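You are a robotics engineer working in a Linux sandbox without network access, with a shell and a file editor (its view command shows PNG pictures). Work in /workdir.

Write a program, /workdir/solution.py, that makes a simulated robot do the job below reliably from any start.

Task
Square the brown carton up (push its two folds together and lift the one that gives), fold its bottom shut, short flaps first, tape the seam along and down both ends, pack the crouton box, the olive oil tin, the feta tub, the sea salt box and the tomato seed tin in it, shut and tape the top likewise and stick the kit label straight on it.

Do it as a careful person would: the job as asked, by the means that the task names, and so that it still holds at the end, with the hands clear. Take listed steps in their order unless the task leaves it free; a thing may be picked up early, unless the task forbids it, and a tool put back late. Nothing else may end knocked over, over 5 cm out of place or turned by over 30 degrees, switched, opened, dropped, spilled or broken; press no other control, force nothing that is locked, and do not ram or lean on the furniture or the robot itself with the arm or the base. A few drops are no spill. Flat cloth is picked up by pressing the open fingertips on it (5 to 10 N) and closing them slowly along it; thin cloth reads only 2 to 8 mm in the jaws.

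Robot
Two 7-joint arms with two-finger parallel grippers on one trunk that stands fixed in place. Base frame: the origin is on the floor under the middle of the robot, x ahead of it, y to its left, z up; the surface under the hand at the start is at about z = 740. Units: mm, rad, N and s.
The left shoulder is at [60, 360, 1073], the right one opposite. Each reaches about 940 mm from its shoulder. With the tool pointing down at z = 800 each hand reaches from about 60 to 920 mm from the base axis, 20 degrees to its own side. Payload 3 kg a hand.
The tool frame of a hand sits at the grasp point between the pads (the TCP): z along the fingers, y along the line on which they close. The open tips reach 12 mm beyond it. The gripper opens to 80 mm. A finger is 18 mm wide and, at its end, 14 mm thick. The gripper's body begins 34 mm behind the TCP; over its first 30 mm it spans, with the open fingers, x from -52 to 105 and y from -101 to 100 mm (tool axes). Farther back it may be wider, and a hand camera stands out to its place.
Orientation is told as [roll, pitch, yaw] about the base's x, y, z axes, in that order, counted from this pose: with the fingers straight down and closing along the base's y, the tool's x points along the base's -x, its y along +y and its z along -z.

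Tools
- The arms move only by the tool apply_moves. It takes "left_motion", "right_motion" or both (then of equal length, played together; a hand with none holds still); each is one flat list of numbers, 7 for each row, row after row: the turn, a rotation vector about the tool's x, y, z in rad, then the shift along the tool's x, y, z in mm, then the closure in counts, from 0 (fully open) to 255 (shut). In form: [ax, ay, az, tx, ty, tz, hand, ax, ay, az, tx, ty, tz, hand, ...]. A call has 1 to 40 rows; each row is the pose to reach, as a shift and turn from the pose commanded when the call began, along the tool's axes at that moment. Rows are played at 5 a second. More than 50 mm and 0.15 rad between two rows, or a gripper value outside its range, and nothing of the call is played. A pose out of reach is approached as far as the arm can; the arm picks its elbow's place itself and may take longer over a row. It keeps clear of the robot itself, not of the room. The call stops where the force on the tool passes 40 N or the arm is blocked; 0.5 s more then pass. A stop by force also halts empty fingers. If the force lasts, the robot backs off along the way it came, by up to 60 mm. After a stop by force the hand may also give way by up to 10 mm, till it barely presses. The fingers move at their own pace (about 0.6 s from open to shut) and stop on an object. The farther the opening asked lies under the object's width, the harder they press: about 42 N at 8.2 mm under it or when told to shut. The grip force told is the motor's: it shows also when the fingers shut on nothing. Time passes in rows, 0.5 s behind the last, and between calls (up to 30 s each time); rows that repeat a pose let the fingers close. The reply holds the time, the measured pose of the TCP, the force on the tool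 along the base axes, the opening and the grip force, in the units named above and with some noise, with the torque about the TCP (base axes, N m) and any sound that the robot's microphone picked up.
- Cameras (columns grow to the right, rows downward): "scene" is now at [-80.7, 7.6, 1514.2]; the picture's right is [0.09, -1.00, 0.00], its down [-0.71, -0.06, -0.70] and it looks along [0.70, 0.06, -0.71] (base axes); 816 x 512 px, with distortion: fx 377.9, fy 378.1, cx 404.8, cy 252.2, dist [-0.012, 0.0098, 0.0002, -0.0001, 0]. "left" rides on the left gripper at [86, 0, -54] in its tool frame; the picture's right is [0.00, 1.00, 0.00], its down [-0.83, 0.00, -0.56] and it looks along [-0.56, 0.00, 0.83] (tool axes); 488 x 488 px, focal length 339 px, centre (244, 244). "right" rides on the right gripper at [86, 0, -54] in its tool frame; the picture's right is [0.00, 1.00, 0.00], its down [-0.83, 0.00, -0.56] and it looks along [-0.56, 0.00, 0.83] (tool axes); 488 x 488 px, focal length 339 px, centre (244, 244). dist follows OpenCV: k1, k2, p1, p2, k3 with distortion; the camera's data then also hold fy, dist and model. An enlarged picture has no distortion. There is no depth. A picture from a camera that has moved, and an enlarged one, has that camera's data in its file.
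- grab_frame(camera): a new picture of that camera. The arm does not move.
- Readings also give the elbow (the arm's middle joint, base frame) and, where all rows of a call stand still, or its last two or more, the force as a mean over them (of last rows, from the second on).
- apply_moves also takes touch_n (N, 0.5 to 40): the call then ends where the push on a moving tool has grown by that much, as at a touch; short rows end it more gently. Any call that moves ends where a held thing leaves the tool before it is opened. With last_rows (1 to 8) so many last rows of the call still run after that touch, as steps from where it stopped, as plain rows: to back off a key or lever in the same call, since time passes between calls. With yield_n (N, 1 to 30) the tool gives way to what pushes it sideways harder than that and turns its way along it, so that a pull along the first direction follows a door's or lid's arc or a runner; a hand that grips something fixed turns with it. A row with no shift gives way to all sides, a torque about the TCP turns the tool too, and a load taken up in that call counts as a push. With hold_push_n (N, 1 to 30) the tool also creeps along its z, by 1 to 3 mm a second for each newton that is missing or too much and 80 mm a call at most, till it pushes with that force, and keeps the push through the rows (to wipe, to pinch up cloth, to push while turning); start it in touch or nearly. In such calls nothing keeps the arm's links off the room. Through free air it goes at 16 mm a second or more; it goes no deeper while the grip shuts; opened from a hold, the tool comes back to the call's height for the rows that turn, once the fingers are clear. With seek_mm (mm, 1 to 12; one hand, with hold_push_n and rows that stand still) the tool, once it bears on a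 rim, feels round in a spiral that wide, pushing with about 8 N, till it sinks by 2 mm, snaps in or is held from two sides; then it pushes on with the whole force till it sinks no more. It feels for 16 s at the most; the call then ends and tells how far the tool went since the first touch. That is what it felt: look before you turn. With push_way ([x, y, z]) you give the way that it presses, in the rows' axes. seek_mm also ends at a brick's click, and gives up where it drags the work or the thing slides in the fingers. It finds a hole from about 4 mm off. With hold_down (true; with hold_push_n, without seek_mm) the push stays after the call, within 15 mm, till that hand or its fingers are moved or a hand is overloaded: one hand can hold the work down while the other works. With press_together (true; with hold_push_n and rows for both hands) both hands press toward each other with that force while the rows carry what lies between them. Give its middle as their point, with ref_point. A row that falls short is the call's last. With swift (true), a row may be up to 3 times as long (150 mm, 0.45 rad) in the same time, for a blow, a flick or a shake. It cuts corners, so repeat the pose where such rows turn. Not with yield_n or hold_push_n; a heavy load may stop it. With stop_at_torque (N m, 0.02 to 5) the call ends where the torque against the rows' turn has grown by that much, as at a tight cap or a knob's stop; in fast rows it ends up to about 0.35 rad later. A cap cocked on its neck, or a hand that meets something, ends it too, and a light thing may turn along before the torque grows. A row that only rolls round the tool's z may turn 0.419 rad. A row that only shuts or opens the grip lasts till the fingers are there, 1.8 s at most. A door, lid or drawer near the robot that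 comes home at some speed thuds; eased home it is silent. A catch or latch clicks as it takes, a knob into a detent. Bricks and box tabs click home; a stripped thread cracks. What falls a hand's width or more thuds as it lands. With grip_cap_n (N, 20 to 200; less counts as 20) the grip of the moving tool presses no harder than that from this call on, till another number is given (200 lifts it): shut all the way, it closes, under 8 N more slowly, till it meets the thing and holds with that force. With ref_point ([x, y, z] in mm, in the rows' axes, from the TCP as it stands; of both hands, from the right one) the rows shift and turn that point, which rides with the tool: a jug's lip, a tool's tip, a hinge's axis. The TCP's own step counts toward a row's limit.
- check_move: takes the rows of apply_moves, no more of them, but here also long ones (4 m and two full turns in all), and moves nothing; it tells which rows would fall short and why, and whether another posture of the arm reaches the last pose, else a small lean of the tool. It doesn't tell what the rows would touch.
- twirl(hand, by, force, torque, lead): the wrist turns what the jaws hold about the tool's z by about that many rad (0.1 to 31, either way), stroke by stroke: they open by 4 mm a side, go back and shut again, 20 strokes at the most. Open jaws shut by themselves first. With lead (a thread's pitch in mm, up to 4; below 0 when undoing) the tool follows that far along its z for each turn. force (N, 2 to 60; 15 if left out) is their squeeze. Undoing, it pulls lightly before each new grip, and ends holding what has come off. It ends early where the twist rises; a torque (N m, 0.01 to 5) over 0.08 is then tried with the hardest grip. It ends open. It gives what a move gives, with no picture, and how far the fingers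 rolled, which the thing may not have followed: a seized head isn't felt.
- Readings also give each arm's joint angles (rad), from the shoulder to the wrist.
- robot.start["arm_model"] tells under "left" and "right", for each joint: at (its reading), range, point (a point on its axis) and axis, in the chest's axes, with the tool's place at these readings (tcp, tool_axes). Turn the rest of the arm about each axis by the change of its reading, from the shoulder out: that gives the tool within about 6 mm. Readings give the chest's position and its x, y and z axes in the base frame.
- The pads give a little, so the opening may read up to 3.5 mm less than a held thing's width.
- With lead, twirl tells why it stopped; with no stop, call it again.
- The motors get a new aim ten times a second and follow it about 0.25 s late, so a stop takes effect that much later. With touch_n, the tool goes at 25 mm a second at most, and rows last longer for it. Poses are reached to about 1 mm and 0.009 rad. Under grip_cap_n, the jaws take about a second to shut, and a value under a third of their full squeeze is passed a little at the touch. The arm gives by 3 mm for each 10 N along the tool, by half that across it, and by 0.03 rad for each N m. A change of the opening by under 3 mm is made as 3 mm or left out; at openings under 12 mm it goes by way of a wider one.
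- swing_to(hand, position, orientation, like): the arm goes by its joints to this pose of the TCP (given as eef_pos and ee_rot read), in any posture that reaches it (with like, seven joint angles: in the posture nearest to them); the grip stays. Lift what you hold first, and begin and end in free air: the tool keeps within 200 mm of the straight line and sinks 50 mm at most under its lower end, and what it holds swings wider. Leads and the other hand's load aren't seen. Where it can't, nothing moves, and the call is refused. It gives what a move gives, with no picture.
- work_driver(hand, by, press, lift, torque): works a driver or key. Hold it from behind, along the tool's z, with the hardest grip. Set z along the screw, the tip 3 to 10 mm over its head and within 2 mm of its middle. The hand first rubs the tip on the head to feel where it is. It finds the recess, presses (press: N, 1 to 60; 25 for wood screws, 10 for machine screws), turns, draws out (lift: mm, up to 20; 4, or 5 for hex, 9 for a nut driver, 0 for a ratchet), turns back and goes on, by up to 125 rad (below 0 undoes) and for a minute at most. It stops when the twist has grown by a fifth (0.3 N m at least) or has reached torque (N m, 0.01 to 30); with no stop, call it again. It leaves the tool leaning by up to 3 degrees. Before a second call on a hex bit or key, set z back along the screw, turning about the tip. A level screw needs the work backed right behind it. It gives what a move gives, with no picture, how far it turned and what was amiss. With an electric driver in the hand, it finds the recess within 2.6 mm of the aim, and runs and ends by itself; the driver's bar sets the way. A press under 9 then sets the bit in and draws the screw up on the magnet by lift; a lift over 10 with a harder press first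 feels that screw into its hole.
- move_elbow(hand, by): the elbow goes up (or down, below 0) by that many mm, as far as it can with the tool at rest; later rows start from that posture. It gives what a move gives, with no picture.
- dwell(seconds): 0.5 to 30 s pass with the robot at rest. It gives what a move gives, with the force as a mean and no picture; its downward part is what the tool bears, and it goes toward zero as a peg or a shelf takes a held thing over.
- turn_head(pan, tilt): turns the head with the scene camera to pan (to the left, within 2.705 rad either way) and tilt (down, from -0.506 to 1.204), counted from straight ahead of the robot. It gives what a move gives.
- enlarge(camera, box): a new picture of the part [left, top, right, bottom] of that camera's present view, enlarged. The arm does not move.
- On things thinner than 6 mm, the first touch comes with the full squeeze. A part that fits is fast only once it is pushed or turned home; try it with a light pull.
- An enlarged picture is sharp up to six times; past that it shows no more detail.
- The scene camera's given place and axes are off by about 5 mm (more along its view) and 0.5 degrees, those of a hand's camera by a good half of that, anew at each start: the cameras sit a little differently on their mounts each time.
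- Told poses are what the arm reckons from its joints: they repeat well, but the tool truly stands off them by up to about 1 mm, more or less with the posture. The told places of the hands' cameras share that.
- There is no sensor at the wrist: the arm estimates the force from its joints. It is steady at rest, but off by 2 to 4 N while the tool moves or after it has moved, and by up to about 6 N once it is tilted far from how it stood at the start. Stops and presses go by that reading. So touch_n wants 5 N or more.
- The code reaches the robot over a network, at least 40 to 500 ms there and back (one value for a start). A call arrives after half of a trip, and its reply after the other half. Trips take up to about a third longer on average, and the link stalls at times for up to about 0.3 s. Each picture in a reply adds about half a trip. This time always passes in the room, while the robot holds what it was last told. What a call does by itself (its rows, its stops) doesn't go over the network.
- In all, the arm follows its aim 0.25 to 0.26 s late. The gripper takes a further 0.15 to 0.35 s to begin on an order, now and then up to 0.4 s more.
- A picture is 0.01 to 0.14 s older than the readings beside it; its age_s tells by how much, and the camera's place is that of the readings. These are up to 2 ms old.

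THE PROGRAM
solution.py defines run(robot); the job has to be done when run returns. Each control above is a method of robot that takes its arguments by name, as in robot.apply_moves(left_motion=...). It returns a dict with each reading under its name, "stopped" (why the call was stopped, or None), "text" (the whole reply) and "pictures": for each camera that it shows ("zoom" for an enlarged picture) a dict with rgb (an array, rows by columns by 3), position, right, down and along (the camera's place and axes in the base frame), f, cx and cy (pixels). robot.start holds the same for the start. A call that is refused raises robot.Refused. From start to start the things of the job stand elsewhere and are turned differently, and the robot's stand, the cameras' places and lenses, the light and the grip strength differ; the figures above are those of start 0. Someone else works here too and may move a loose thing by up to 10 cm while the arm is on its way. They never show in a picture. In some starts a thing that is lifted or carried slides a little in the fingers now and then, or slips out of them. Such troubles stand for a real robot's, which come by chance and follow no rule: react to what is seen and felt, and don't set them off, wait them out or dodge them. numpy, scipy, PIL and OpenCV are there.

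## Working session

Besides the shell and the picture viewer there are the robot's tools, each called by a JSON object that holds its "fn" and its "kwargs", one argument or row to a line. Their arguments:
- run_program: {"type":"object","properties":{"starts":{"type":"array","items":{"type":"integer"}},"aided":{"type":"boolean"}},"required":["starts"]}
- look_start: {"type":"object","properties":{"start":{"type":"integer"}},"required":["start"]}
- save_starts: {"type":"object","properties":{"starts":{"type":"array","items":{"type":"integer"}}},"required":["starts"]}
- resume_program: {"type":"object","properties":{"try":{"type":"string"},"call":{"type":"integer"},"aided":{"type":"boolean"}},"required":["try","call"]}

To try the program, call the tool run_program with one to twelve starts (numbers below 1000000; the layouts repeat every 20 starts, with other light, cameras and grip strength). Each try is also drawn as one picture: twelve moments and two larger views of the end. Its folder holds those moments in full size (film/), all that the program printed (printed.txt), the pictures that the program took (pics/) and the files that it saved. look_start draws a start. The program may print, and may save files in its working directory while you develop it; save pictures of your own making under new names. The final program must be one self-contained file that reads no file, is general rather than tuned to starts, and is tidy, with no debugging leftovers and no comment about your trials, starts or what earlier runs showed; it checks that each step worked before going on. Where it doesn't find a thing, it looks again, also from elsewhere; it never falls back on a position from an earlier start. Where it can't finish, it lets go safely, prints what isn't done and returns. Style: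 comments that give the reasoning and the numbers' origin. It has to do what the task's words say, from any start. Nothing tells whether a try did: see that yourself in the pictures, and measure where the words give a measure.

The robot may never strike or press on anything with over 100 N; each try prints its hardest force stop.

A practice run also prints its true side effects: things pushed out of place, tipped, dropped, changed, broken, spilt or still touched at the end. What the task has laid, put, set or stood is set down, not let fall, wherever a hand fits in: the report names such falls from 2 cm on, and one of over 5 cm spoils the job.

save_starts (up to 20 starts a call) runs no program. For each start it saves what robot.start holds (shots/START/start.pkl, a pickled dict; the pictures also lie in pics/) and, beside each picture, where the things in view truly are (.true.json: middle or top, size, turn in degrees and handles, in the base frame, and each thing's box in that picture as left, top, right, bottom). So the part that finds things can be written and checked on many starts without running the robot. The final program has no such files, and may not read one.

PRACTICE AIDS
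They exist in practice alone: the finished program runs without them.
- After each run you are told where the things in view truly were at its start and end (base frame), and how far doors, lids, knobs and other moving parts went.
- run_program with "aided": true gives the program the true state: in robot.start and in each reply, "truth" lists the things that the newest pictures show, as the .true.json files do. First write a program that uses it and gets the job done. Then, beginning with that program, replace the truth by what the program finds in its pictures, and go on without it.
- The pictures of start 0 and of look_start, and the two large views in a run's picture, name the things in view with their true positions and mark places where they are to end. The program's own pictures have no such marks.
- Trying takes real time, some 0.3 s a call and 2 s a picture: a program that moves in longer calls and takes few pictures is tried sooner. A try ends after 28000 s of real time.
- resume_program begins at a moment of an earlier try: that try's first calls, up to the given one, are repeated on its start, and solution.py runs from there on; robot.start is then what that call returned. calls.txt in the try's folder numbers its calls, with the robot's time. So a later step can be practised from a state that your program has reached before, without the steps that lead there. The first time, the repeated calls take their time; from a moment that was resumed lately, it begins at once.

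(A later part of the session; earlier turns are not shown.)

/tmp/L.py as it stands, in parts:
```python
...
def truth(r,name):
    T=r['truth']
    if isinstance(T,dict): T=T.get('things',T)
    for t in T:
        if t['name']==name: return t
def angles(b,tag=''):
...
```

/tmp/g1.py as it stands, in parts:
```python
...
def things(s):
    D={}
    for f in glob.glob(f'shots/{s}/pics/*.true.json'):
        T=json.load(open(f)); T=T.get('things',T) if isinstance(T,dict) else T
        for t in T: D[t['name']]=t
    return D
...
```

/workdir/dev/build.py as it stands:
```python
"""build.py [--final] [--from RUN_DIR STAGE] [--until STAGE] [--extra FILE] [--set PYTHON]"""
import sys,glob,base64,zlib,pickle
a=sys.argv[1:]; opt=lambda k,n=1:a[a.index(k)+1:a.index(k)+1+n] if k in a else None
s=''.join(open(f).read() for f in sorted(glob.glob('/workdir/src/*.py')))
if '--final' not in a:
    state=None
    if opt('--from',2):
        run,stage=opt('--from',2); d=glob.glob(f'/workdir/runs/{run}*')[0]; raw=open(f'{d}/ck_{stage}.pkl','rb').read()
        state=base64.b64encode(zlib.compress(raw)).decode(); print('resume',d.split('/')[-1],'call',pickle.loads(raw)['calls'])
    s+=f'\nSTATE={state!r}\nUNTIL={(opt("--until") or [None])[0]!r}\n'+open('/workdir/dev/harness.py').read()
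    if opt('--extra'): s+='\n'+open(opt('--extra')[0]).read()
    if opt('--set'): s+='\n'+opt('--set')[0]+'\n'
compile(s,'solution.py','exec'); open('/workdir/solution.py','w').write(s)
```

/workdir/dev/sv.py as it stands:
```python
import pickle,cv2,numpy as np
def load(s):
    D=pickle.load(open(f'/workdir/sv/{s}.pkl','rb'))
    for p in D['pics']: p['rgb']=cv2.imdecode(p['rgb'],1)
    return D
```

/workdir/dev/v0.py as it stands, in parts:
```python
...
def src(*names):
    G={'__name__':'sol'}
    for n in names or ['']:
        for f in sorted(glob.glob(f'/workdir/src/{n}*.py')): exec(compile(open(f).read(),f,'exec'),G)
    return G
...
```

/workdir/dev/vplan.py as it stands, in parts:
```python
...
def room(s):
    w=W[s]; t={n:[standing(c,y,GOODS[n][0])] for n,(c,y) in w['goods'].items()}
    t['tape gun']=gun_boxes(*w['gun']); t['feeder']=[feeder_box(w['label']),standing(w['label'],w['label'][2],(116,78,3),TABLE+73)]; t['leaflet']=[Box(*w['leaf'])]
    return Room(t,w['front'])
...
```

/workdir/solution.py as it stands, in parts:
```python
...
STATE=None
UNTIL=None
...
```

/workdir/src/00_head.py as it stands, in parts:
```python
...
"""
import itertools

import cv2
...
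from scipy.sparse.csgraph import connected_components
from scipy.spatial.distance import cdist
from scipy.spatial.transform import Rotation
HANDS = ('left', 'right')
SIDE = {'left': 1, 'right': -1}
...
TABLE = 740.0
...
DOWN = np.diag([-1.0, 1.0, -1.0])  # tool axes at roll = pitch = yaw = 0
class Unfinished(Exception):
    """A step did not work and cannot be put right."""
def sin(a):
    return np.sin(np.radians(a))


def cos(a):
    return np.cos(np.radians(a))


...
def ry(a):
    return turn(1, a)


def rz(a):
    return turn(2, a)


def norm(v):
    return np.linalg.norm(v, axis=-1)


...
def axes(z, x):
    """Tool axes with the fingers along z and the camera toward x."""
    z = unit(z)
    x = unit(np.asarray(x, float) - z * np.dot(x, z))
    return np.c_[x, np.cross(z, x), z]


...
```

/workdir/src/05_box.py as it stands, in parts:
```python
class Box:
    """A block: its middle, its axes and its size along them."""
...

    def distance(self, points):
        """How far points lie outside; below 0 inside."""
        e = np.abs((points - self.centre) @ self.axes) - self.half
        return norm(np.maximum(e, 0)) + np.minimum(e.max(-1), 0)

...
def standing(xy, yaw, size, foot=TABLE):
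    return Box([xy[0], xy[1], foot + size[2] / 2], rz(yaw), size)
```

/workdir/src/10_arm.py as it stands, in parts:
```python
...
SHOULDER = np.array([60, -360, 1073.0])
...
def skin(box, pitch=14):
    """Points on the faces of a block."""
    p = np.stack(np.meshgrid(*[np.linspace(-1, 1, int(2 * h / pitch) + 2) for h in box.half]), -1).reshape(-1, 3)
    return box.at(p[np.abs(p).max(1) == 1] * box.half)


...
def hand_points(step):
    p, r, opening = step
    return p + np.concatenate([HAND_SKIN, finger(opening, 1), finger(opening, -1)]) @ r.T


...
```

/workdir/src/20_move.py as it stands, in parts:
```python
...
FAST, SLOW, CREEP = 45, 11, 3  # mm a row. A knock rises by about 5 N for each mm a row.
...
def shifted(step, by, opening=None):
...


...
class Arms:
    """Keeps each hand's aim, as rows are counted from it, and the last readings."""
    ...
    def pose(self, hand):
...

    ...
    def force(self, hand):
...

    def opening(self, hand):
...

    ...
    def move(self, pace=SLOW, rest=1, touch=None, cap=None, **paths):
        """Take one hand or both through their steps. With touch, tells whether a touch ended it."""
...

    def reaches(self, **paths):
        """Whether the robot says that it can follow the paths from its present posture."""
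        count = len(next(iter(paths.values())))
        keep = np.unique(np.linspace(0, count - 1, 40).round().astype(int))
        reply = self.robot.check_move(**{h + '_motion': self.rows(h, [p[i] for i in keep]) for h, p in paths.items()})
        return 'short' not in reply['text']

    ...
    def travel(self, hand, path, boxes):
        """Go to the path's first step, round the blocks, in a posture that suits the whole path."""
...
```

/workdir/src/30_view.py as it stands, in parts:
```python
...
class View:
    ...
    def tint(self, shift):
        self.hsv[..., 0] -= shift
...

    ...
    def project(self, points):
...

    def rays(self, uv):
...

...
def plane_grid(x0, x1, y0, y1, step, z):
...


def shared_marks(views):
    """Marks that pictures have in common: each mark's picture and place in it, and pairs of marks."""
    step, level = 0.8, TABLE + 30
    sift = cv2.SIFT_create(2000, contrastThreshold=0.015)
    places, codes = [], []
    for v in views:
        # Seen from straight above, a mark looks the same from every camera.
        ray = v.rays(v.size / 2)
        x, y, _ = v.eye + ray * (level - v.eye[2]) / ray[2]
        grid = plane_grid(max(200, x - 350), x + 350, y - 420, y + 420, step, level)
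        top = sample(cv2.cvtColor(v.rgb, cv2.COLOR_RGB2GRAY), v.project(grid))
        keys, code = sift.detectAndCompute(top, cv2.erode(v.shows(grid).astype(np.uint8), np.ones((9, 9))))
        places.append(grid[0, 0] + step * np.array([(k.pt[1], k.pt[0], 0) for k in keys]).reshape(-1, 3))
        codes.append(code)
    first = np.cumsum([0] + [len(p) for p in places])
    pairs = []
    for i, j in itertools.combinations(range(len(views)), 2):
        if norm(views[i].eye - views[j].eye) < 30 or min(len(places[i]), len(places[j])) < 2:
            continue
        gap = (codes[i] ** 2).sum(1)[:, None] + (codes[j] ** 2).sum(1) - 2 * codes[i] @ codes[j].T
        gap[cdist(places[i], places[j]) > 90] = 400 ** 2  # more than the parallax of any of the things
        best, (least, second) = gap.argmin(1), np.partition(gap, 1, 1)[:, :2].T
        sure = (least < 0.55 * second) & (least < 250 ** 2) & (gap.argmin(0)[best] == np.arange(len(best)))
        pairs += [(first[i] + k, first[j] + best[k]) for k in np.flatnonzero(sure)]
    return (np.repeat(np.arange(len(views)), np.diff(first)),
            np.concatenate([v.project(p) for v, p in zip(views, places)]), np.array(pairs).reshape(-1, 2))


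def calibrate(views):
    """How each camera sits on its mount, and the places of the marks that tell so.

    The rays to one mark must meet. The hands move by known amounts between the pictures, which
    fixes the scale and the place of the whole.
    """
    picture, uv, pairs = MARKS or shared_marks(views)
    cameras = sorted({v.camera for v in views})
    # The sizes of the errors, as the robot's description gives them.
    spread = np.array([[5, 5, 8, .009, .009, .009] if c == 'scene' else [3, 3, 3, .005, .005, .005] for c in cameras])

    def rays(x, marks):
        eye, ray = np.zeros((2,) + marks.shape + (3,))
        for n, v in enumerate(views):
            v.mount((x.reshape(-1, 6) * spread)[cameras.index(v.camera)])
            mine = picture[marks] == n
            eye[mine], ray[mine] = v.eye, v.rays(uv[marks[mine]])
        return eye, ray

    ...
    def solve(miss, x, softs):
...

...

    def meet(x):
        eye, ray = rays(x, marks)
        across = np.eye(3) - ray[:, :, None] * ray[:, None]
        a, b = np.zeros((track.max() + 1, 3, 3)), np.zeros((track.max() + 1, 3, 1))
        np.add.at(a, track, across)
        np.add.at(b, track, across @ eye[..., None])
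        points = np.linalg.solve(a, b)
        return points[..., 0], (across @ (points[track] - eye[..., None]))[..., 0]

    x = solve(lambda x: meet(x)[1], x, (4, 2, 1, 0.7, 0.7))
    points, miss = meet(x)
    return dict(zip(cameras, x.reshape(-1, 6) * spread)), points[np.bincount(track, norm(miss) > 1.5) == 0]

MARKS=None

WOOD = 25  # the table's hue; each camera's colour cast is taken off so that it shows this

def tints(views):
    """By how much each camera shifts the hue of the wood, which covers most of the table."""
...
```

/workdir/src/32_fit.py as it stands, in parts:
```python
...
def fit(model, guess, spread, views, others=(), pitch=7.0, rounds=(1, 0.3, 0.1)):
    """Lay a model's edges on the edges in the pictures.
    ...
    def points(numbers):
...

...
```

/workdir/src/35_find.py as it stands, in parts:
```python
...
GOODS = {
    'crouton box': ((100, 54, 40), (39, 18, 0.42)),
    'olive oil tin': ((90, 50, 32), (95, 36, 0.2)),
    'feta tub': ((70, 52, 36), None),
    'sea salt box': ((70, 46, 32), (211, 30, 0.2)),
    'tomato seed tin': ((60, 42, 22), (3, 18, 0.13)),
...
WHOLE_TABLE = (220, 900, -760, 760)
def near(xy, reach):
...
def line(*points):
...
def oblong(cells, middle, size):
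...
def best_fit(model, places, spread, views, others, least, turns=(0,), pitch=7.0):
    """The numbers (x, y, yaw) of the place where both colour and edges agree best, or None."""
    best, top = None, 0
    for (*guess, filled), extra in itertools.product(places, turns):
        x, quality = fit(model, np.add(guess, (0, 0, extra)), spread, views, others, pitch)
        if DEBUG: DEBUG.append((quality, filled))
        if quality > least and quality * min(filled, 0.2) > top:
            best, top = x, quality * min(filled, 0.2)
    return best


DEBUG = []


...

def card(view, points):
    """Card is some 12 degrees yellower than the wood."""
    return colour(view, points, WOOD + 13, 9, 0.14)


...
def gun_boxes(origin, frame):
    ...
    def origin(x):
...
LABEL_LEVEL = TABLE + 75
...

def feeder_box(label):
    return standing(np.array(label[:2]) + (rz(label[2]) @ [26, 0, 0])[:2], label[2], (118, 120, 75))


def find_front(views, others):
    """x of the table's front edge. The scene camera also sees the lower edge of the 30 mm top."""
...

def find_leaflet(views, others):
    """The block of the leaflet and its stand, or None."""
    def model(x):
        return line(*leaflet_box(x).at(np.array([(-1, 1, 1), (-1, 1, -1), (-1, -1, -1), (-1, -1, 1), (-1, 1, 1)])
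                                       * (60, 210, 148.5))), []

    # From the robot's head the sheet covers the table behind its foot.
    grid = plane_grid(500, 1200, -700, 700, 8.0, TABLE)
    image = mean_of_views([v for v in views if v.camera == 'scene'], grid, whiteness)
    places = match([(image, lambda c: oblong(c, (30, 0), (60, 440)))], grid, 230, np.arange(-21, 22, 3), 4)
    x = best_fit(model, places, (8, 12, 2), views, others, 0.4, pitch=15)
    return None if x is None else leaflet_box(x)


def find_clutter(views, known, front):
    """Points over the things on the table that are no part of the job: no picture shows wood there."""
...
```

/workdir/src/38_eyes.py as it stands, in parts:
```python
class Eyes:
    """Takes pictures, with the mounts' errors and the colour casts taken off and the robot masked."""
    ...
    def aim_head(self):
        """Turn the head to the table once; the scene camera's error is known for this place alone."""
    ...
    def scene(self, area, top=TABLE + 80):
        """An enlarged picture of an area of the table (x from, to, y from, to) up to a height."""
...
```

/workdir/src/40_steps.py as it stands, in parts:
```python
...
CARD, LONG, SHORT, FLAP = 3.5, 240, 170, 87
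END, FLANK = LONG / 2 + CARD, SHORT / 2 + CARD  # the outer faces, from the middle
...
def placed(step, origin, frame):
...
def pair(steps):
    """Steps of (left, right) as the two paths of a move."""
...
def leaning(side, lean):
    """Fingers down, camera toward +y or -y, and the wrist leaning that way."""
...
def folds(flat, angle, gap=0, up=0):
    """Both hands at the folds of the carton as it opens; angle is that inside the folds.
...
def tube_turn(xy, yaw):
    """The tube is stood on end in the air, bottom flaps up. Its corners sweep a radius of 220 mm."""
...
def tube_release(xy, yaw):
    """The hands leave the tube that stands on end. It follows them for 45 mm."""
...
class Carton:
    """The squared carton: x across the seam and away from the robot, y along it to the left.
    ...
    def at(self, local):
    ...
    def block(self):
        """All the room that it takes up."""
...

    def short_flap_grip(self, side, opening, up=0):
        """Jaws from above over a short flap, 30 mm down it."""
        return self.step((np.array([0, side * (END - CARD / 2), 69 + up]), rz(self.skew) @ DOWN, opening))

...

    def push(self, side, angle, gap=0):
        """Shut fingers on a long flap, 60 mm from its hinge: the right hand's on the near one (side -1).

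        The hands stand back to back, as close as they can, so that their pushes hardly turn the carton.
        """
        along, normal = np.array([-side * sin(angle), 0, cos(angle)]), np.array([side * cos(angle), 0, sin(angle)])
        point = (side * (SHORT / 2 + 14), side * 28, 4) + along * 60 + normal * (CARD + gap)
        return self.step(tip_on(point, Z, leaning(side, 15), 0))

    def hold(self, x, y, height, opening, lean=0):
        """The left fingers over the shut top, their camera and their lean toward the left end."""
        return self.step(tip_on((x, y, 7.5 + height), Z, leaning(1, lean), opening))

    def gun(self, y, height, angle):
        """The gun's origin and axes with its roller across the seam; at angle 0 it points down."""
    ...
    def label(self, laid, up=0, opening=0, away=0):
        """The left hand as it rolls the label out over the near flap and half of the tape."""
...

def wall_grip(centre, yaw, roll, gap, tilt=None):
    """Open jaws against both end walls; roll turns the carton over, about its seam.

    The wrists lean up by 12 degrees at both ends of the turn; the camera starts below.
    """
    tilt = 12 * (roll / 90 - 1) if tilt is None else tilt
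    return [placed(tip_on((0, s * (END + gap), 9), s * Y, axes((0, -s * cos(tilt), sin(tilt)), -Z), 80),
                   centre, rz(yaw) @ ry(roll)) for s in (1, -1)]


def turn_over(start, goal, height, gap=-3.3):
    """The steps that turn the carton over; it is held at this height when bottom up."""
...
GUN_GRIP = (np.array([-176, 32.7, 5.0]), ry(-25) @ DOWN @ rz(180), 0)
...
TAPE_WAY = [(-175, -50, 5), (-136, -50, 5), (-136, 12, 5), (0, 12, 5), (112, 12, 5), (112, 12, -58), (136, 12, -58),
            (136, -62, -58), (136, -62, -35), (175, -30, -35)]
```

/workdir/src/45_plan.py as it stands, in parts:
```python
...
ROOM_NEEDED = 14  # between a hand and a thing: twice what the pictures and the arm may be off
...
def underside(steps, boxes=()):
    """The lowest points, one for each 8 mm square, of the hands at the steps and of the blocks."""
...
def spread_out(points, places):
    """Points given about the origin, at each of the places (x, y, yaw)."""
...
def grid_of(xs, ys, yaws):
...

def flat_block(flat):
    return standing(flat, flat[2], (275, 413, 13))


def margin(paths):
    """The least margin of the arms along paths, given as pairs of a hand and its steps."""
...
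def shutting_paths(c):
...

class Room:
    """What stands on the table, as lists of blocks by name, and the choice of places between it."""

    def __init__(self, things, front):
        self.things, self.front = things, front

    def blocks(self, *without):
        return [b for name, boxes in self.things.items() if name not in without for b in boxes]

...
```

```bash
cd /workdir; cat > dev/harness.py <<'E'
# ======== dev harness ========
import pickle as _pk, zlib as _z, base64 as _b64, sys as _sys, types as _ty, io as _io, traceback as _tb, time as _tm
class _Proxy:
    def __init__(s, robot, calls):
        s._r, s.calls, s.start, s.Refused, s.truth, s.refused = robot, calls, robot.start, robot.Refused, {}, 0
        s.note(robot.start); s.log = open('log.txt', 'w')
    def note(s, r):
        T = r.get('truth') or []
        if isinstance(T, dict): T = T.get('things', T)
        s.new = {t['name']: t for t in T}; s.truth.update(s.new)
    def __getattr__(s, name):
        f = getattr(s._r, name)
        def g(**kw):
            try: r = f(**kw)
            except s.Refused as e:
                s.refused += 1; s.calls += REFUSED_COUNTS; print('refused', name, str(e)[:100], file=s.log); raise
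            s.calls += 1; s.note(r)
            fr = _sys._getframe(1); chain = []
            while fr and fr.f_code.co_name != 'run': chain.append(fr.f_code.co_name); fr = fr.f_back
            t = f"{s.calls} {'<'.join(c for c in chain if c[0] != '<')} "
            if 'left_eef_pos' in r and name != 'grab_frame':
                t += f"t{r['time']} " + ' '.join(f"{h[0]}:{_f(r[h+'_eef_pos'])} F {_f(r[h+'_ft_force'])} o{r[h+'_opening']:.0f}" for h in HANDS)
            t += ' '.join(' ' + l for l in r.get('text', '').split('\n') if l.startswith('heard') or 'fall short' in l) + (' STOP ' + r['stopped'][:110] if r.get('stopped') else '')
            print(t, file=s.log, flush=True)
            return r
        return g
REFUSED_COUNTS = 0
def _f(v, d=0): return ' '.join(f'%.{d}f' % x for x in v)
def true_carton():
    T = _P.truth; t = T.get('brown carton')
    if not t: return ''
    a = {''.join(w[0] for w in n.split()[2:]): round(v['now']) for n, v in T.items() if 'now' in v and abs(v['now']) > 0.5}
    return f"TRUE C {_f(t['centre'])} y{t['yaw']:.0f} t{t['tilt']} " + ' '.join(f'{k}={v}' for k, v in sorted(a.items()))
def note(*a):
    print(*a); print('#', *a, file=_P.log, flush=True)
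def film(name, P, r=200):
    c = _J.eyes.wide; u = c.project(np.array(P, float)); k = r * c.f / norm(np.array(P) - c.eye)
    p = _P.enlarge(camera='scene', box=[int(v) for v in np.r_[np.clip(u - k * np.array([1.6, 1]), 0, c.size), np.clip(u + k * np.array([1.6, 1]), 0, c.size)]])
    cv2.imwrite(f'f{_P.calls:04d}_{name}.png', p['pictures']['zoom']['rgb'][..., ::-1])
_mod = _ty.ModuleType('sol'); _sys.modules['sol'] = _mod
for _n, _c in list(globals().items()):
    if isinstance(_c, type) and _c.__module__ == __name__: _c.__module__ = 'sol'; setattr(_mod, _n, _c)
class _Pickler(_pk.Pickler):
    def persistent_id(s, o):
        if isinstance(o, _Proxy): return 'robot'
        if isinstance(o, dict) and 'pictures' in o: return 'reading'
        if isinstance(o, np.ndarray) and o.size > 100000: return 'none'
class _Unpickler(_pk.Unpickler):
    def persistent_load(s, k): return {'robot': _P, 'reading': _P.start, 'none': None}[k]
_VIEWS = []; _view = Eyes.view; _STAGE = ['']
def _saving(self, picture, camera):
    v = _view(self, picture, camera)
    _VIEWS.append(dict(rgb=cv2.imencode('.png', v.rgb[..., ::-1])[1], f=v.f, cx=v.centre[0], cy=v.centre[1], position=v.told[0], right=v.told[1][:, 0], down=v.told[1][:, 1], along=v.told[1][:, 2], tag=camera,
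                       screen=cv2.imencode('.png', v.screen.astype(np.uint8))[1], call=_P.calls, stage=_STAGE[0], truth=dict(_P.truth), new=list(_P.new), poses={h: (*self.arms.pose(h), self.arms.opening(h)) for h in HANDS},
                       carton=_J.carton and dict(_J.carton.__dict__)))
    return v
Eyes.view = _saving
def run(robot):
    global _P, _J
    st = _pk.loads(_z.decompress(_b64.b64decode(STATE))) if STATE else None
    _P = _Proxy(robot, st['calls'] if st else 0)
    _J = job = _Unpickler(_io.BytesIO(st['job'])).load() if st else Job(_P)
    names = [s.__name__ for s, _ in STAGES]
    if st: _P.truth.update(st['truth'])
    try:
        for i, (stage, _) in enumerate(STAGES):
            if st and i < names.index(st['stage']): continue
            _STAGE[0] = stage.__name__
            f = _io.BytesIO(); _Pickler(f).dump(job)
            _pk.dump(dict(calls=_P.calls, stage=stage.__name__, job=f.getvalue(), truth=_P.truth), open(f'ck_{stage.__name__}.pkl', 'wb'))
            if stage.__name__ == UNTIL: break
            print('#####', stage.__name__, file=_P.log, flush=True)
            globals()[stage.__name__](job)
        else: print('ALL DONE')
    except Exception as e:
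        note('FAILED in', _STAGE[0], 'call', _P.calls, repr(e)[:300], [f'{f.name}:{f.lineno}' for f in _tb.extract_tb(e.__traceback__)[1:]])
        try: film('fail', [550, -30, 850], 330)
        except Exception: pass
    finally:
        _pk.dump(dict(views=_VIEWS, mounts=job.eyes.mounts, tints=job.eyes.tints), open('views.pkl', 'wb'))
        print('calls', _P.calls, 'refused', _P.refused, 't', job.arms.reading['time'])
E
python - <<'E'
s=open('/workdir/src/20_move.py').read()
a=s.index('    def reaches(')
s=s[:a]+'''    def press(self, force, reach, rest=None, **ways):
        """Feel forward, each hand along its way, till it pushes with the force; False if none is met.

        The arms give by about 0.3 mm for each newton. rest: the forces that were read in free air.
        """
        rest, gone = rest or {h: self.force(h) for h in ways}, dict.fromkeys(ways, 0.0)
        for _ in range(25):
            lack = {h: force + (self.force(h) - rest[h]) @ way for h, way in ways.items()}
            if all(-0.5 * force < miss < 0.15 * force for miss in lack.values()):
                return True
            if max(gone.values()) > reach:
                break
            step = {h: np.clip(0.28 * miss, -3, 3) for h, miss in lack.items()}
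            gone = {h: gone[h] + step[h] for h in ways}
            self.move(CREEP, **{h: [shifted(self.aim[h], step[h] * way)] for h, way in ways.items()})
        return False

    def nudge(self, pace=SLOW, **shifts):
        self.move(pace, **{h: [shifted(self.aim[h], by)] for h, by in shifts.items()})

'''+s[a:]
open('/workdir/src/20_move.py','w').write(s)

s=open('/workdir/src/35_find.py').read()
s=s.replace('''def feeder_box(label):
    return standing(np.array(label[:2]) + (rz(label[2]) @ [26, 0, 0])[:2], label[2], (118, 120, 75))
''','''def label_boxes(label):
    """The label and its feeder."""
    return [standing(label, label[2], (116, 78, 3), LABEL_LEVEL - 2),
            standing(label[:2] + (rz(label[2]) @ [26, 0, 0])[:2], label[2], (118, 120, 75))]
''')
s=s.replace("def find_leaflet(views, others):","def find_leaflet(views, area, others=()):").replace("grid = plane_grid(500, 1200, -700, 700, 8.0, TABLE)","grid = plane_grid(max(area[0], 500), area[1] + 300, *area[2:], 8.0, TABLE)")
s=s.replace('''def card(view''','''def flat_block(flat):
    return standing(flat, flat[2], (275, 413, 13))


def card(view''')
s+='''

# For each thing: how to find it, the blocks that it fills, and how far it reaches from the first one.
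THINGS = {
    'flat carton': (find_flat, lambda flat: [flat_block(flat)], 260),
    'tape gun': (find_gun, lambda gun: gun_boxes(*gun), 210),
    'kit label': (find_label, label_boxes, 80),
    'leaflet': (find_leaflet, lambda box: [box], 300),
    **{name: (functools.partial(find_good, name), lambda box: [box], 70) for name in GOODS},
}
'''
open('/workdir/src/35_find.py','w').write(s)
s=open('/workdir/src/00_head.py').read()
s=s.replace("import itertools\n","import functools\nimport itertools\n").replace("from scipy.spatial.distance","from scipy.spatial import cKDTree\nfrom scipy.spatial.distance")
open('/workdir/src/00_head.py','w').write(s)
s=open('/workdir/src/05_box.py').read()
s=s.replace('''    def distance(self, points):''','''    def corners(self):
        return self.at(self.CORNERS * self.half)

    def yaw(self):
        return np.degrees(np.arctan2(self.axes[1, 0], self.axes[0, 0]))

    def distance(self, points):''')
open('/workdir/src/05_box.py','w').write(s)

s=open('/workdir/src/40_steps.py').read()
a=s.index('    def short_flap_grip(')
s=s[:a]+'''    def outline(self):
        """Its edges and its panels."""
        edges, panels, askew = [], [], rz(self.skew)
        sides = [(s * SHORT / 2 * askew @ X, s * X, LONG, 4) for s in (-1, 1)]
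        sides += [(s * LONG / 2 * Y, s * askew @ Y, SHORT, 0) for s in (-1, 1)]
        for (middle, out, width, level), bent in zip(sides, self.flaps):
            hinge = self.at(middle + level * Z)
            for length, angle, inset in ((TABLE - hinge[2], 0, -1), (FLAP, bent, 5)):
                frame = self.frame @ axes(Z * cos(angle) - out * sin(angle), out * cos(angle) + Z * sin(angle))
                panels.append(Box(hinge + frame @ (CARD / 2, 0, length / 2), frame, (CARD, width - inset, abs(length))))
                rim = np.array([(1, 1, -1), (1, 1, 1), (1, -1, 1), (1, -1, -1), (1, 1, -1)]) * panels[-1].half
                edges.append(line(*panels[-1].at(rim[:5 if length < 0 else 4])))
            edges.append(line(*panels[-1].at(rim[1:3] * (-1, 1, 1))))
        return np.concatenate(edges), panels

    def view_from(self, side):
        """A hand over one end, its camera looking down into the carton."""
        return self.step((np.array([0, side * 190, 165.0]), leaning(side, 0), 80))

'''+s[a:]
a=s.index('def wall_grip(')
s=s[:a]+'''def find_carton(views, guess, others, spread):
    """The carton near the guess, and the share of its edges that were seen.

    spread: how far off the guess may be in place, in yaw, in skew and in the flaps' angles.
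    """
    def carton(x):
        return Carton(x[:2], x[2], guess.bottom_up, x[3], x[4:])

    x = np.r_[guess.xy, guess.yaw, guess.skew, guess.flaps]
    spread = np.repeat(spread, (2, 1, 1, 4))
    # The flaps are fitted when the place is known, as the search is surer with fewer unknowns.
    for part in ((1, 1, 1, 1, 0, 0, 0, 0), (0, 0, 0, 0, 1, 1, 1, 1), (0.3,) * 8):
        x, quality = fit(lambda x: carton(x).outline(), x, spread * part + 1e-3, views, others, 12, (1, 0.3))
    return carton(x), quality


'''+s[a:]
open('/workdir/src/40_steps.py','w').write(s)

s=open('/workdir/src/45_plan.py').read()
s=s.replace('''def flat_block(flat):
    return standing(flat, flat[2], (275, 413, 13))


''','')
a=s.index('class Room:')
s=s[:a]+'''def grasp(box, turned=0, along=0, depth=14, spare=14):
    """Jaws from above across one of the goods, their tips this far below its top."""
    return box.at((along, 0, box.half[2] + 12 - depth)), box.axes @ rz(turned) @ DOWN, min(80, 2 * box.half[1] + spare)


class Choice:
    """A place with its cost, the goods that are in the way there, and the room that is needed."""

    def __init__(self, place, cost, hinder, zone):
        self.place, self.cost, self.hinder, self.zone = place, cost, hinder, zone


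class Room:
    """What stands on the table, as lists of blocks by name, and the choice of places between it."""

    def __init__(self, things, front):
        self.things, self.front = things, front

    def without(self, *names):
        return Room({name: boxes for name, boxes in self.things.items() if name not in names}, self.front)

    def blocks(self):
        return [box for boxes in self.things.values() for box in boxes]

    def gap(self, points):
        return min(box.distance(points).min() for box in self.blocks())

    def crowding(self, points, places, need=ROOM_NEEDED):
        """For each thing, by how much it is too near to the points at each of the places."""
        short = {}
        for name, boxes in self.things.items():
            gap = np.full(len(places), float(need))
            for box in boxes:
                low = points[points[:, 2] < box.corners()[:, 2].max() + need]
                if len(low):
                    close = np.flatnonzero(norm(places[:, :2] - box.centre[:2])
                                           < norm(low[:, :2]).max() + norm(box.half) + need)
                    for i in np.array_split(close, len(close) // 100 + 1):
                        gap[i] = np.minimum(gap[i], box.distance(spread_out(low, places[i])).min(1, initial=need))
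            short[name] = need - gap
        return short

    def sweeping(self, size, start, places):
        """Like crowding, for a block that is slid to the places. It may stay as near as it lies now."""
        rim = skin(standing((0, 0), 0, size))
        rim = rim[(oblong(rim[:, :2], 0, size[:2]) > -1) & (rim[:, 2] > TABLE + size[2] - 1)]
        rim[:, 2] = TABLE + 10
        now = self.crowding(rim, start[None], 8)
        along = [self.crowding(rim, start + (places - start) * part, 8) for part in (0.2, 0.4, 0.7, 1)]
        return {name: 6 * np.maximum(0, np.max([a[name] for a in along], 0) - now[name] - 1) for name in now}

    def overhang(self, places, size):
        """The cost of standing with a footprint of this size within 15 mm of the table's edge."""
        depth = size[0] / 2 * np.abs(cos(places[:, 2])) + size[1] / 2 * np.abs(sin(places[:, 2]))
        return 20 * np.maximum(0, self.front + 15 + depth - places[:, 0])

    def choose(self, places, cost, zone, paths, *more):
        """The cheapest place. Too little room costs, and so does a margin in the joints under 0.2 rad.

        To set one of the goods aside costs as much as 100. more: further results of crowding.
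        """
        short = self.crowding(zone, places)
        for name, s in itertools.chain(*(m.items() for m in more)):
            short[name] = np.maximum(short[name], s)
        for name, s in short.items():
            cost = cost + (np.where(s > 3, 100, 10 * s) if name in GOODS else 15 * s + 3 * s * s)
        best, least = None, np.inf
        for i in np.argsort(cost)[:150]:
            if cost[i] >= least:
                break
            m = margin(paths(places[i]))
            if m > 0.03 and cost[i] + 600 * max(0, 0.2 - m) < least:
                best, least = i, cost[i] + 600 * max(0, 0.2 - m)
        if best is None:
            raise Unfinished('there is no room on the table to work in')
        return Choice(places[best], least, {name for name in short if name in GOODS and short[name][best] > 3},
                      spread_out(zone, places[best:best + 1])[0])

    def for_squaring(self, flat):
        """Where to square the carton, which can be slid there."""
        places = np.r_[[flat], flat * (1, 1, 0) + grid_of(range(-200, 61, 20), range(-120, 221, 20),
                                                          np.unique([-8, 0, 8, round(flat[2])]))]
        way = norm((places - flat) * (1, 1, 2))
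        steps = [s for angle in (2, 20, 55, 75, 100, 126) for s in folds((0, 0, 0), angle)] + folds((0, 0, 0), 2, gap=9)
        choice = self.choose(places, 0.3 * way + 30 * (way > 0) + self.overhang(places, (130, 413)), underside(steps),
                             lambda p: pair([folds(p, angle) for angle in (2, 55, 90, 126)]).items(),
                             self.sweeping((275, 413, 13), flat, places))
        choice.zone = np.concatenate([choice.zone] + [skin(flat_block(p)) for p in np.linspace(flat, choice.place, 4)])
        return choice

    def for_carton(self, height, bottom_up, places=None):
        """Where the carton is to stand before or after it is turned over with a grip at this height."""
        if places is None:
            places = grid_of(range(470, 691, 20), range(-240, 141, 20), range(0, 31, 5))
        c = Carton((0, 0), 0, bottom_up)
        roll, level = (0, height) if bottom_up else (180, 2 * TABLE + 190 - height)
        zone = underside([s for gap in (0, 20) for s in wall_grip(Z * level, 0, roll, gap)],
                         [standing((0, 0), 0, (200, 262, 10)), standing((0, 0), 0, (310, 250, 10), TABLE + 180)])
        # By the time that the top is shut the goods are inside, and for the tape the gun is in the hand.
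        folding = self.without(*GOODS).crowding(underside(c.folding(1) + c.folding(-1) + [c.push(1, 0, 30)]), places)
        guns = [c.gun(*way) for way in TAPE_WAY]
        taping = self.without('tape gun', *GOODS).crowding(
            underside([placed(GUN_GRIP, *g) for g in guns], [b for g in guns for b in gun_boxes(*g)]), places)

        def paths(p):
            there = Carton(p[:2], p[2], bottom_up)
            yield from shutting_paths(there)
            yield from pair(turn_over(there, there, height)).items()

        # The arms have most freedom with the carton about here.
        cost = norm((places - (575, -60, 18)) * (0.25, 0.1, 1.5)) + self.overhang(places, (2 * FLANK, 2 * END))
        return self.choose(places, cost, zone, paths, folding, taping)

    def for_turning(self, start=None):
        """The height of the grip, and the places before and after the carton is turned over."""
        options = []
        for height in (850, 865, 880):
            after = self.for_carton(height, False)
            options.append((height, self.without(*after.hinder).for_carton(height, True, start), after))
        return min(options, key=lambda o: o[1].cost + o[2].cost)

    def for_tube(self, goal):
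        """Where to stand the tube on end, before it is squared and carried to its goal."""
        places = goal * (1, 1, 0) + grid_of(range(-80, 81, 20), range(-100, 101, 20), range(20, 51, 10))
        zone = underside([s for steps in tube_release((0, 0), 0) for s in steps],
                         [standing((0, 0), -44, (200, 300, 10)), standing((0, 0), -64, (130, 385, 10))])
        cost = norm((places - np.r_[goal[:2], 45]) * (0.2, 0.2, 1)) + self.overhang(places - (0, 0, 44), (200, 300))
        return self.choose(places, cost, zone, lambda p: pair(tube_turn(p[:2], p[2]) + tube_release(p[:2], p[2])).items())

    def for_good(self, box, avoid, sliding=False):
        """A place (x, y, yaw) near one of the goods where it can be grasped, clear of the points to avoid."""
        start = np.r_[box.centre[:2], box.yaw()]
        if sliding:
            places = start + grid_of(range(-120, 121, 15), range(-120, 121, 15), [0])
        else:
            places = start + grid_of(range(-300, 301, 25), range(-300, 301, 25), range(-60, 91, 30))
        own = standing((0, 0), 0, 2 * box.half)
        short = [self.crowding(underside([grasp(own, turned)], [own]), places) for turned in (0, 180)]
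        cost = 50 * np.minimum(*[sum(s.values()) for s in short]) + norm((places - start) * (1, 1, 0.3))
        if sliding:
            cost += 20 * sum(self.sweeping(2 * box.half, start, places).values())
        rim = spread_out(own.corners()[::2] * (1, 1, 0) + TABLE * Z, places)
        rim = np.concatenate([rim, (rim + rim[:, [1, 3, 0, 2]]) / 2], 1)
        nearest = cKDTree(avoid[avoid[:, 2] < TABLE + 60][:, :2]).query(rim[..., :2])[0].min(1)
        cost += 30 * np.maximum(0, 35 - nearest) + self.overhang(places, 2 * box.half + 30)
        # A hand reaches well up to 700 mm from its shoulder.
        cost += 10 * np.maximum(0, np.hypot(places[:, 0] - SHOULDER[0], np.abs(places[:, 1]) + SHOULDER[1]) - 700)
        return places[cost.argmin()]
'''
open('/workdir/src/45_plan.py','w').write(s)
E
cat > src/50_job.py <<'E'


# ---------------------------------------------------------------------------------------------
# Keeping track of the table

def above(x, y, z, yaw=0, pitch=0, hand='left'):
    """A step with open jaws pointing down, told for the left hand and mirrored for the right."""
    return np.array([x, y * SIDE[hand], z], float), rz(yaw * SIDE[hand]) @ ry(pitch) @ DOWN, 80


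STAND_BY = (380, 540, 1100)  # here a hand is out of the head's sight of the table
# Turning the hands between the pictures tells where the cameras sit on them.
FIRST_LOOKS = (STAND_BY, (430, 330, 1080), (450, 240, 1080, -60), (600, 260, 1080, -130), (520, 300, 1060, -50, 30),
               (560, 190, 1100, 0, -8))
FURTHER_LOOKS = ((450, 520, 1020, 0, 15), (620, 480, 1020, -50, 15), (420, 400, 1000, 50), (680, 330, 1050, -20, 20),
                 (340, 200, 1020, 0, 15))


class Job:
    """The robot, and where the things were last seen."""

    def __init__(self, robot):
        self.arms = Arms(robot)
        self.eyes = Eyes(self.arms)
        self.room, self.seen = Room({}, 0), {}
        self.carton = self.clutter = self.gun_home = self.tube_place = self.work_place = None

    def put(self, name, place):
        self.seen[name], self.room.things[name] = place, THINGS[name][1](place)

    def remove(self, name):
        self.room.things.pop(name, None)

    def blocks(self, *without):
        return self.room.without(*without).blocks() + ([self.carton.block()] if self.carton else [])

    def go(self, **paths):
        """Take the hands, one after the other, to the first steps of their paths."""
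        for hand, path in paths.items():
            self.arms.travel(hand, path, self.blocks())

    def stand_by(self, *hands):
        self.go(**{h: [above(*STAND_BY, hand=h)] for h in hands})

    def seek(self, name, views, reach=None):
        """Find a thing within reach of where it was, or anywhere."""
        find, _, size = THINGS[name]
        area = WHOLE_TABLE if reach is None else near(THINGS[name][1](self.seen[name])[0].centre, size + reach)
        place = find(views, area, self.blocks(name))
        if place is not None:
            self.put(name, place)
        return place is not None

    def search(self, names, views=(), hands=HANDS):
        """Look from more and more places till the things are found."""
        views = list(views)
        for look in (None,) + FURTHER_LOOKS:
            if look:
                self.go(**{h: [above(*look, hand=h)] for h in hands})
                views += [self.eyes.hand(h) for h in hands]
            names = [name for name in names if not self.seek(name, views)]
            if not names:
                return
        raise Unfinished('cannot find the ' + ' or the '.join(names))

    def look(self, name, hands):
        """Look at a thing again from where the hands are; tells by how much it has moved."""
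        old = THINGS[name][1](self.seen[name])
        views = [self.eyes.hand(h) for h in hands]
        if not self.seek(name, views, 15):
            views.append(self.eyes.scene(near(old[0].centre, THINGS[name][2] + 120)))
            if not self.seek(name, views, 120):
                self.arms.nudge(FAST, **{h: Z * max(10, TABLE + 300 - self.arms.aim[h][0][2]) for h in hands})
                self.stand_by(*hands)
                self.search([name], self.overview(), hands)
                return np.inf
        return max(cdist(a.corners(), b.corners()).min(1).max() for a, b in zip(old, self.room.things[name]))

    def overview(self):
        return [self.eyes.scene((300, 1000, y - 200, y + 200), TABLE + 120) for y in (430, 0, -430)]

    def look_round(self):
        """Someone may have moved something; tells whether it is so."""
        self.stand_by(*HANDS)
        views, before = self.overview() + [self.eyes.hand(h) for h in HANDS], dict(self.room.things)
        for name in before:
            old = self.seen[name]
            if self.seek(name, views, 15) or self.seek(name, views, 120):
                if cdist(before[name][0].corners(), self.room.things[name][0].corners()).min(1).max() < 9:
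                    self.put(name, old)  # that came from closer pictures
        return any(norm(before[name][0].centre - self.room.things[name][0].centre) > 0 for name in before)

    def look_at_carton(self, guess, spread, hands=HANDS):
        """Measure the carton anew, with the hands over its ends."""
        self.carton = guess
        self.go(**{h: [guess.view_from(SIDE[h])] for h in hands})
        views = [self.eyes.hand(h) for h in hands] + [self.eyes.scene(near(guess.xy, 190), guess.origin[2] + FLAP)]
        self.carton, quality = find_carton(views, guess, self.room.blocks(), spread)
        c = self.carton; note('carton', _f(c.xy), _f([c.yaw, c.skew], 1), _f(c.flaps), 'q%.2f' % quality, true_carton())  # DEV
        return self.carton


def survey(job):
    """Look at the table from all sides, calibrate the cameras and find everything."""
    arms, eyes = job.arms, job.eyes
    arms.move(FAST, **{h: [(np.r_[arms.aim[h][0][:2] - (30, 0), STAND_BY[2]], arms.aim[h][1], 80),
                           above(*STAND_BY, hand=h)] for h in HANDS})
    eyes.aim_head()
    views = job.overview()
    for look in FIRST_LOOKS:
        arms.move(FAST, **{h: [above(*look, hand=h)] for h in HANDS})
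        views += [eyes.hand(h) for h in HANDS]
    eyes.mounts, eyes.tints = calibrate(views), tints(views)
    for v in views:
        v.tint(eyes.tints[v.camera])
    job.seek('leaflet', views)  # only an obstacle, which need not be there
    job.search([name for name in THINGS if name != 'leaflet'], views)
    job.room.front = find_front(views, job.blocks())
    job.clutter = find_clutter(views, job.blocks(), job.room.front)
E
python - <<'E'
s=open('/workdir/src/30_view.py').read()
s=s.replace("MARKS or shared_marks(views)","shared_marks(views)").replace("\nMARKS=None\n","\n")
s=s.replace('''    points, miss = meet(x)
    return dict(zip(cameras, x.reshape(-1, 6) * spread)), points[np.bincount(track, norm(miss) > 1.5) == 0]
''','''    rays(x, marks)
    return dict(zip(cameras, x.reshape(-1, 6) * spread))
''').replace("    def meet(x):","    def track_miss(x):").replace('''        points = np.linalg.solve(a, b)
        return points[..., 0], (across @ (points[track] - eye[..., None]))[..., 0]
''','''        return (across @ (np.linalg.solve(a, b)[track] - eye[..., None]))[..., 0]
''').replace("solve(lambda x: meet(x)[1], x,","solve(track_miss, x,").replace("How each camera sits on its mount, and the places of the marks that tell so.","How each camera sits on its mount; the views are corrected by it.")
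open('/workdir/src/30_view.py','w').write(s)
s=open('/workdir/src/35_find.py').read()
s=s.replace("        if DEBUG: DEBUG.append((quality, filled))\n","        if DEBUG: DEBUG.append((quality, filled))  # DEV\n").replace("DEBUG = []\n","DEBUG = []  # DEV\n")
open('/workdir/src/35_find.py','w').write(s)
s=open('/workdir/dev/build.py').read()
s=s.replace("if '--final' not in a:","if '--final' in a: s=''.join(l for l in s.splitlines(True) if not l.rstrip().endswith('# DEV'))\nelse:")
open('/workdir/dev/build.py','w').write(s)
E
```

```text
(no output)
```

```bash
cd /workdir; python - <<'E'
s=open('src/40_steps.py').read()
a=s.index('    def push('); b=s.index('    def hold(')
s=s[:a]+'''    def push(self, side, angle, gap=0):
        """Shut fingers on a long flap: the right hand's on the near one (side -1), the left's on the far one.

        The hands stand back to back, as close as they can, so that their pushes hardly turn the carton.
        The right one leans toward the robot, out of the far flap's way. The fingertips, 28 mm across,
        roll from their inner edge to their outer one and never slide.
        """
        along, normal = np.array([-side * sin(angle), 0, cos(angle)]), np.array([side * cos(angle), 0, sin(angle)])
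        r = ry(-28 * (side < 0)) @ leaning(side, 15)
        edge = 14 if r[:, 1] @ normal < 1e-6 else -14
        point = (side * SHORT / 2, side * 28, 4) + along * (54 + edge * np.sign(r[:, 1] @ along - 1e-6 * side))
        return self.step((point + normal * (CARD + gap) - r @ (-9, edge, 12), r, 0))

'''+s[b:]
open('src/40_steps.py','w').write(s)
E
cat > /tmp/u.py <<'E'
from v0 import *
G=src('00','05','10','20','30','32','35','40','45'); globals().update(G)
c=Carton((0,0),0,True)
def P(s): return np.r_[hand_points(s),s[0]+WRIST_SKIN@s[1].T]
for a in (0,15,30,45,60,75,89,90):
    pan=Carton((0,0),0,True,0,(90,a,90,90)).outline()[1]
    print(a,'hands %.0f'%cdist(P(c.push(1,a)),P(c.push(-1,90))).min(),'far flap vs R %.0f'%pan[3].distance(P(c.push(-1,90))).min(),'L %.1f'%pan[3].distance(P(c.push(1,a))).min(),np.round(c.push(1,a)[0]-c.origin))
for a in (30,45,53,60,64,70,80,90):
    pan=Carton((0,0),0,True,0,(a,0,90,90)).outline()[1]
    print(a,'R on near %.1f'%pan[1].distance(P(c.push(-1,a))).min(),'far %.0f'%pan[3].distance(P(c.push(-1,a))).min(),np.round(c.push(-1,a)[0]-c.origin),'L straddle %.0f'%cdist(P(c.push(-1,a)),P(c.folding(1)[-2])).min())
E
./py /tmp/u.py
```

```text
0 hands 57 far flap vs R 46 L 0.0 [102.  40.  81.]
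15 hands 53 far flap vs R 24 L -1.2 [85. 40. 80.]
30 hands 41 far flap vs R 14 L -1.2 [68. 40. 74.]
45 hands 31 far flap vs R 17 L -0.2 [53. 40. 64.]
60 hands 28 far flap vs R 25 L -0.0 [42. 40. 50.]
75 hands 28 far flap vs R 22 L -0.9 [34. 40. 34.]
89 hands 29 far flap vs R 18 L -0.0 [31. 40. 18.]
90 hands 30 far flap vs R 18 L -0.0 [31. 40. 17.]
30 R on near 0.0 far 92 [-71. -40.  66.] L straddle 119
45 R on near -0.4 far 74 [-56. -40.  56.] L straddle 110
53 R on near -1.1 far 65 [-50. -40.  49.] L straddle 105
60 R on near -0.0 far 58 [-45. -40.  43.] L straddle 101
64 R on near -0.0 far 55 [-43. -40.  39.] L straddle 100
70 R on near -0.8 far 52 [-41. -40.  36.] L straddle 98
80 R on near -0.1 far 48 [-38. -40.  29.] L straddle 95
90 R on near 0.0 far 46 [-37. -40.  22.] L straddle 93
```

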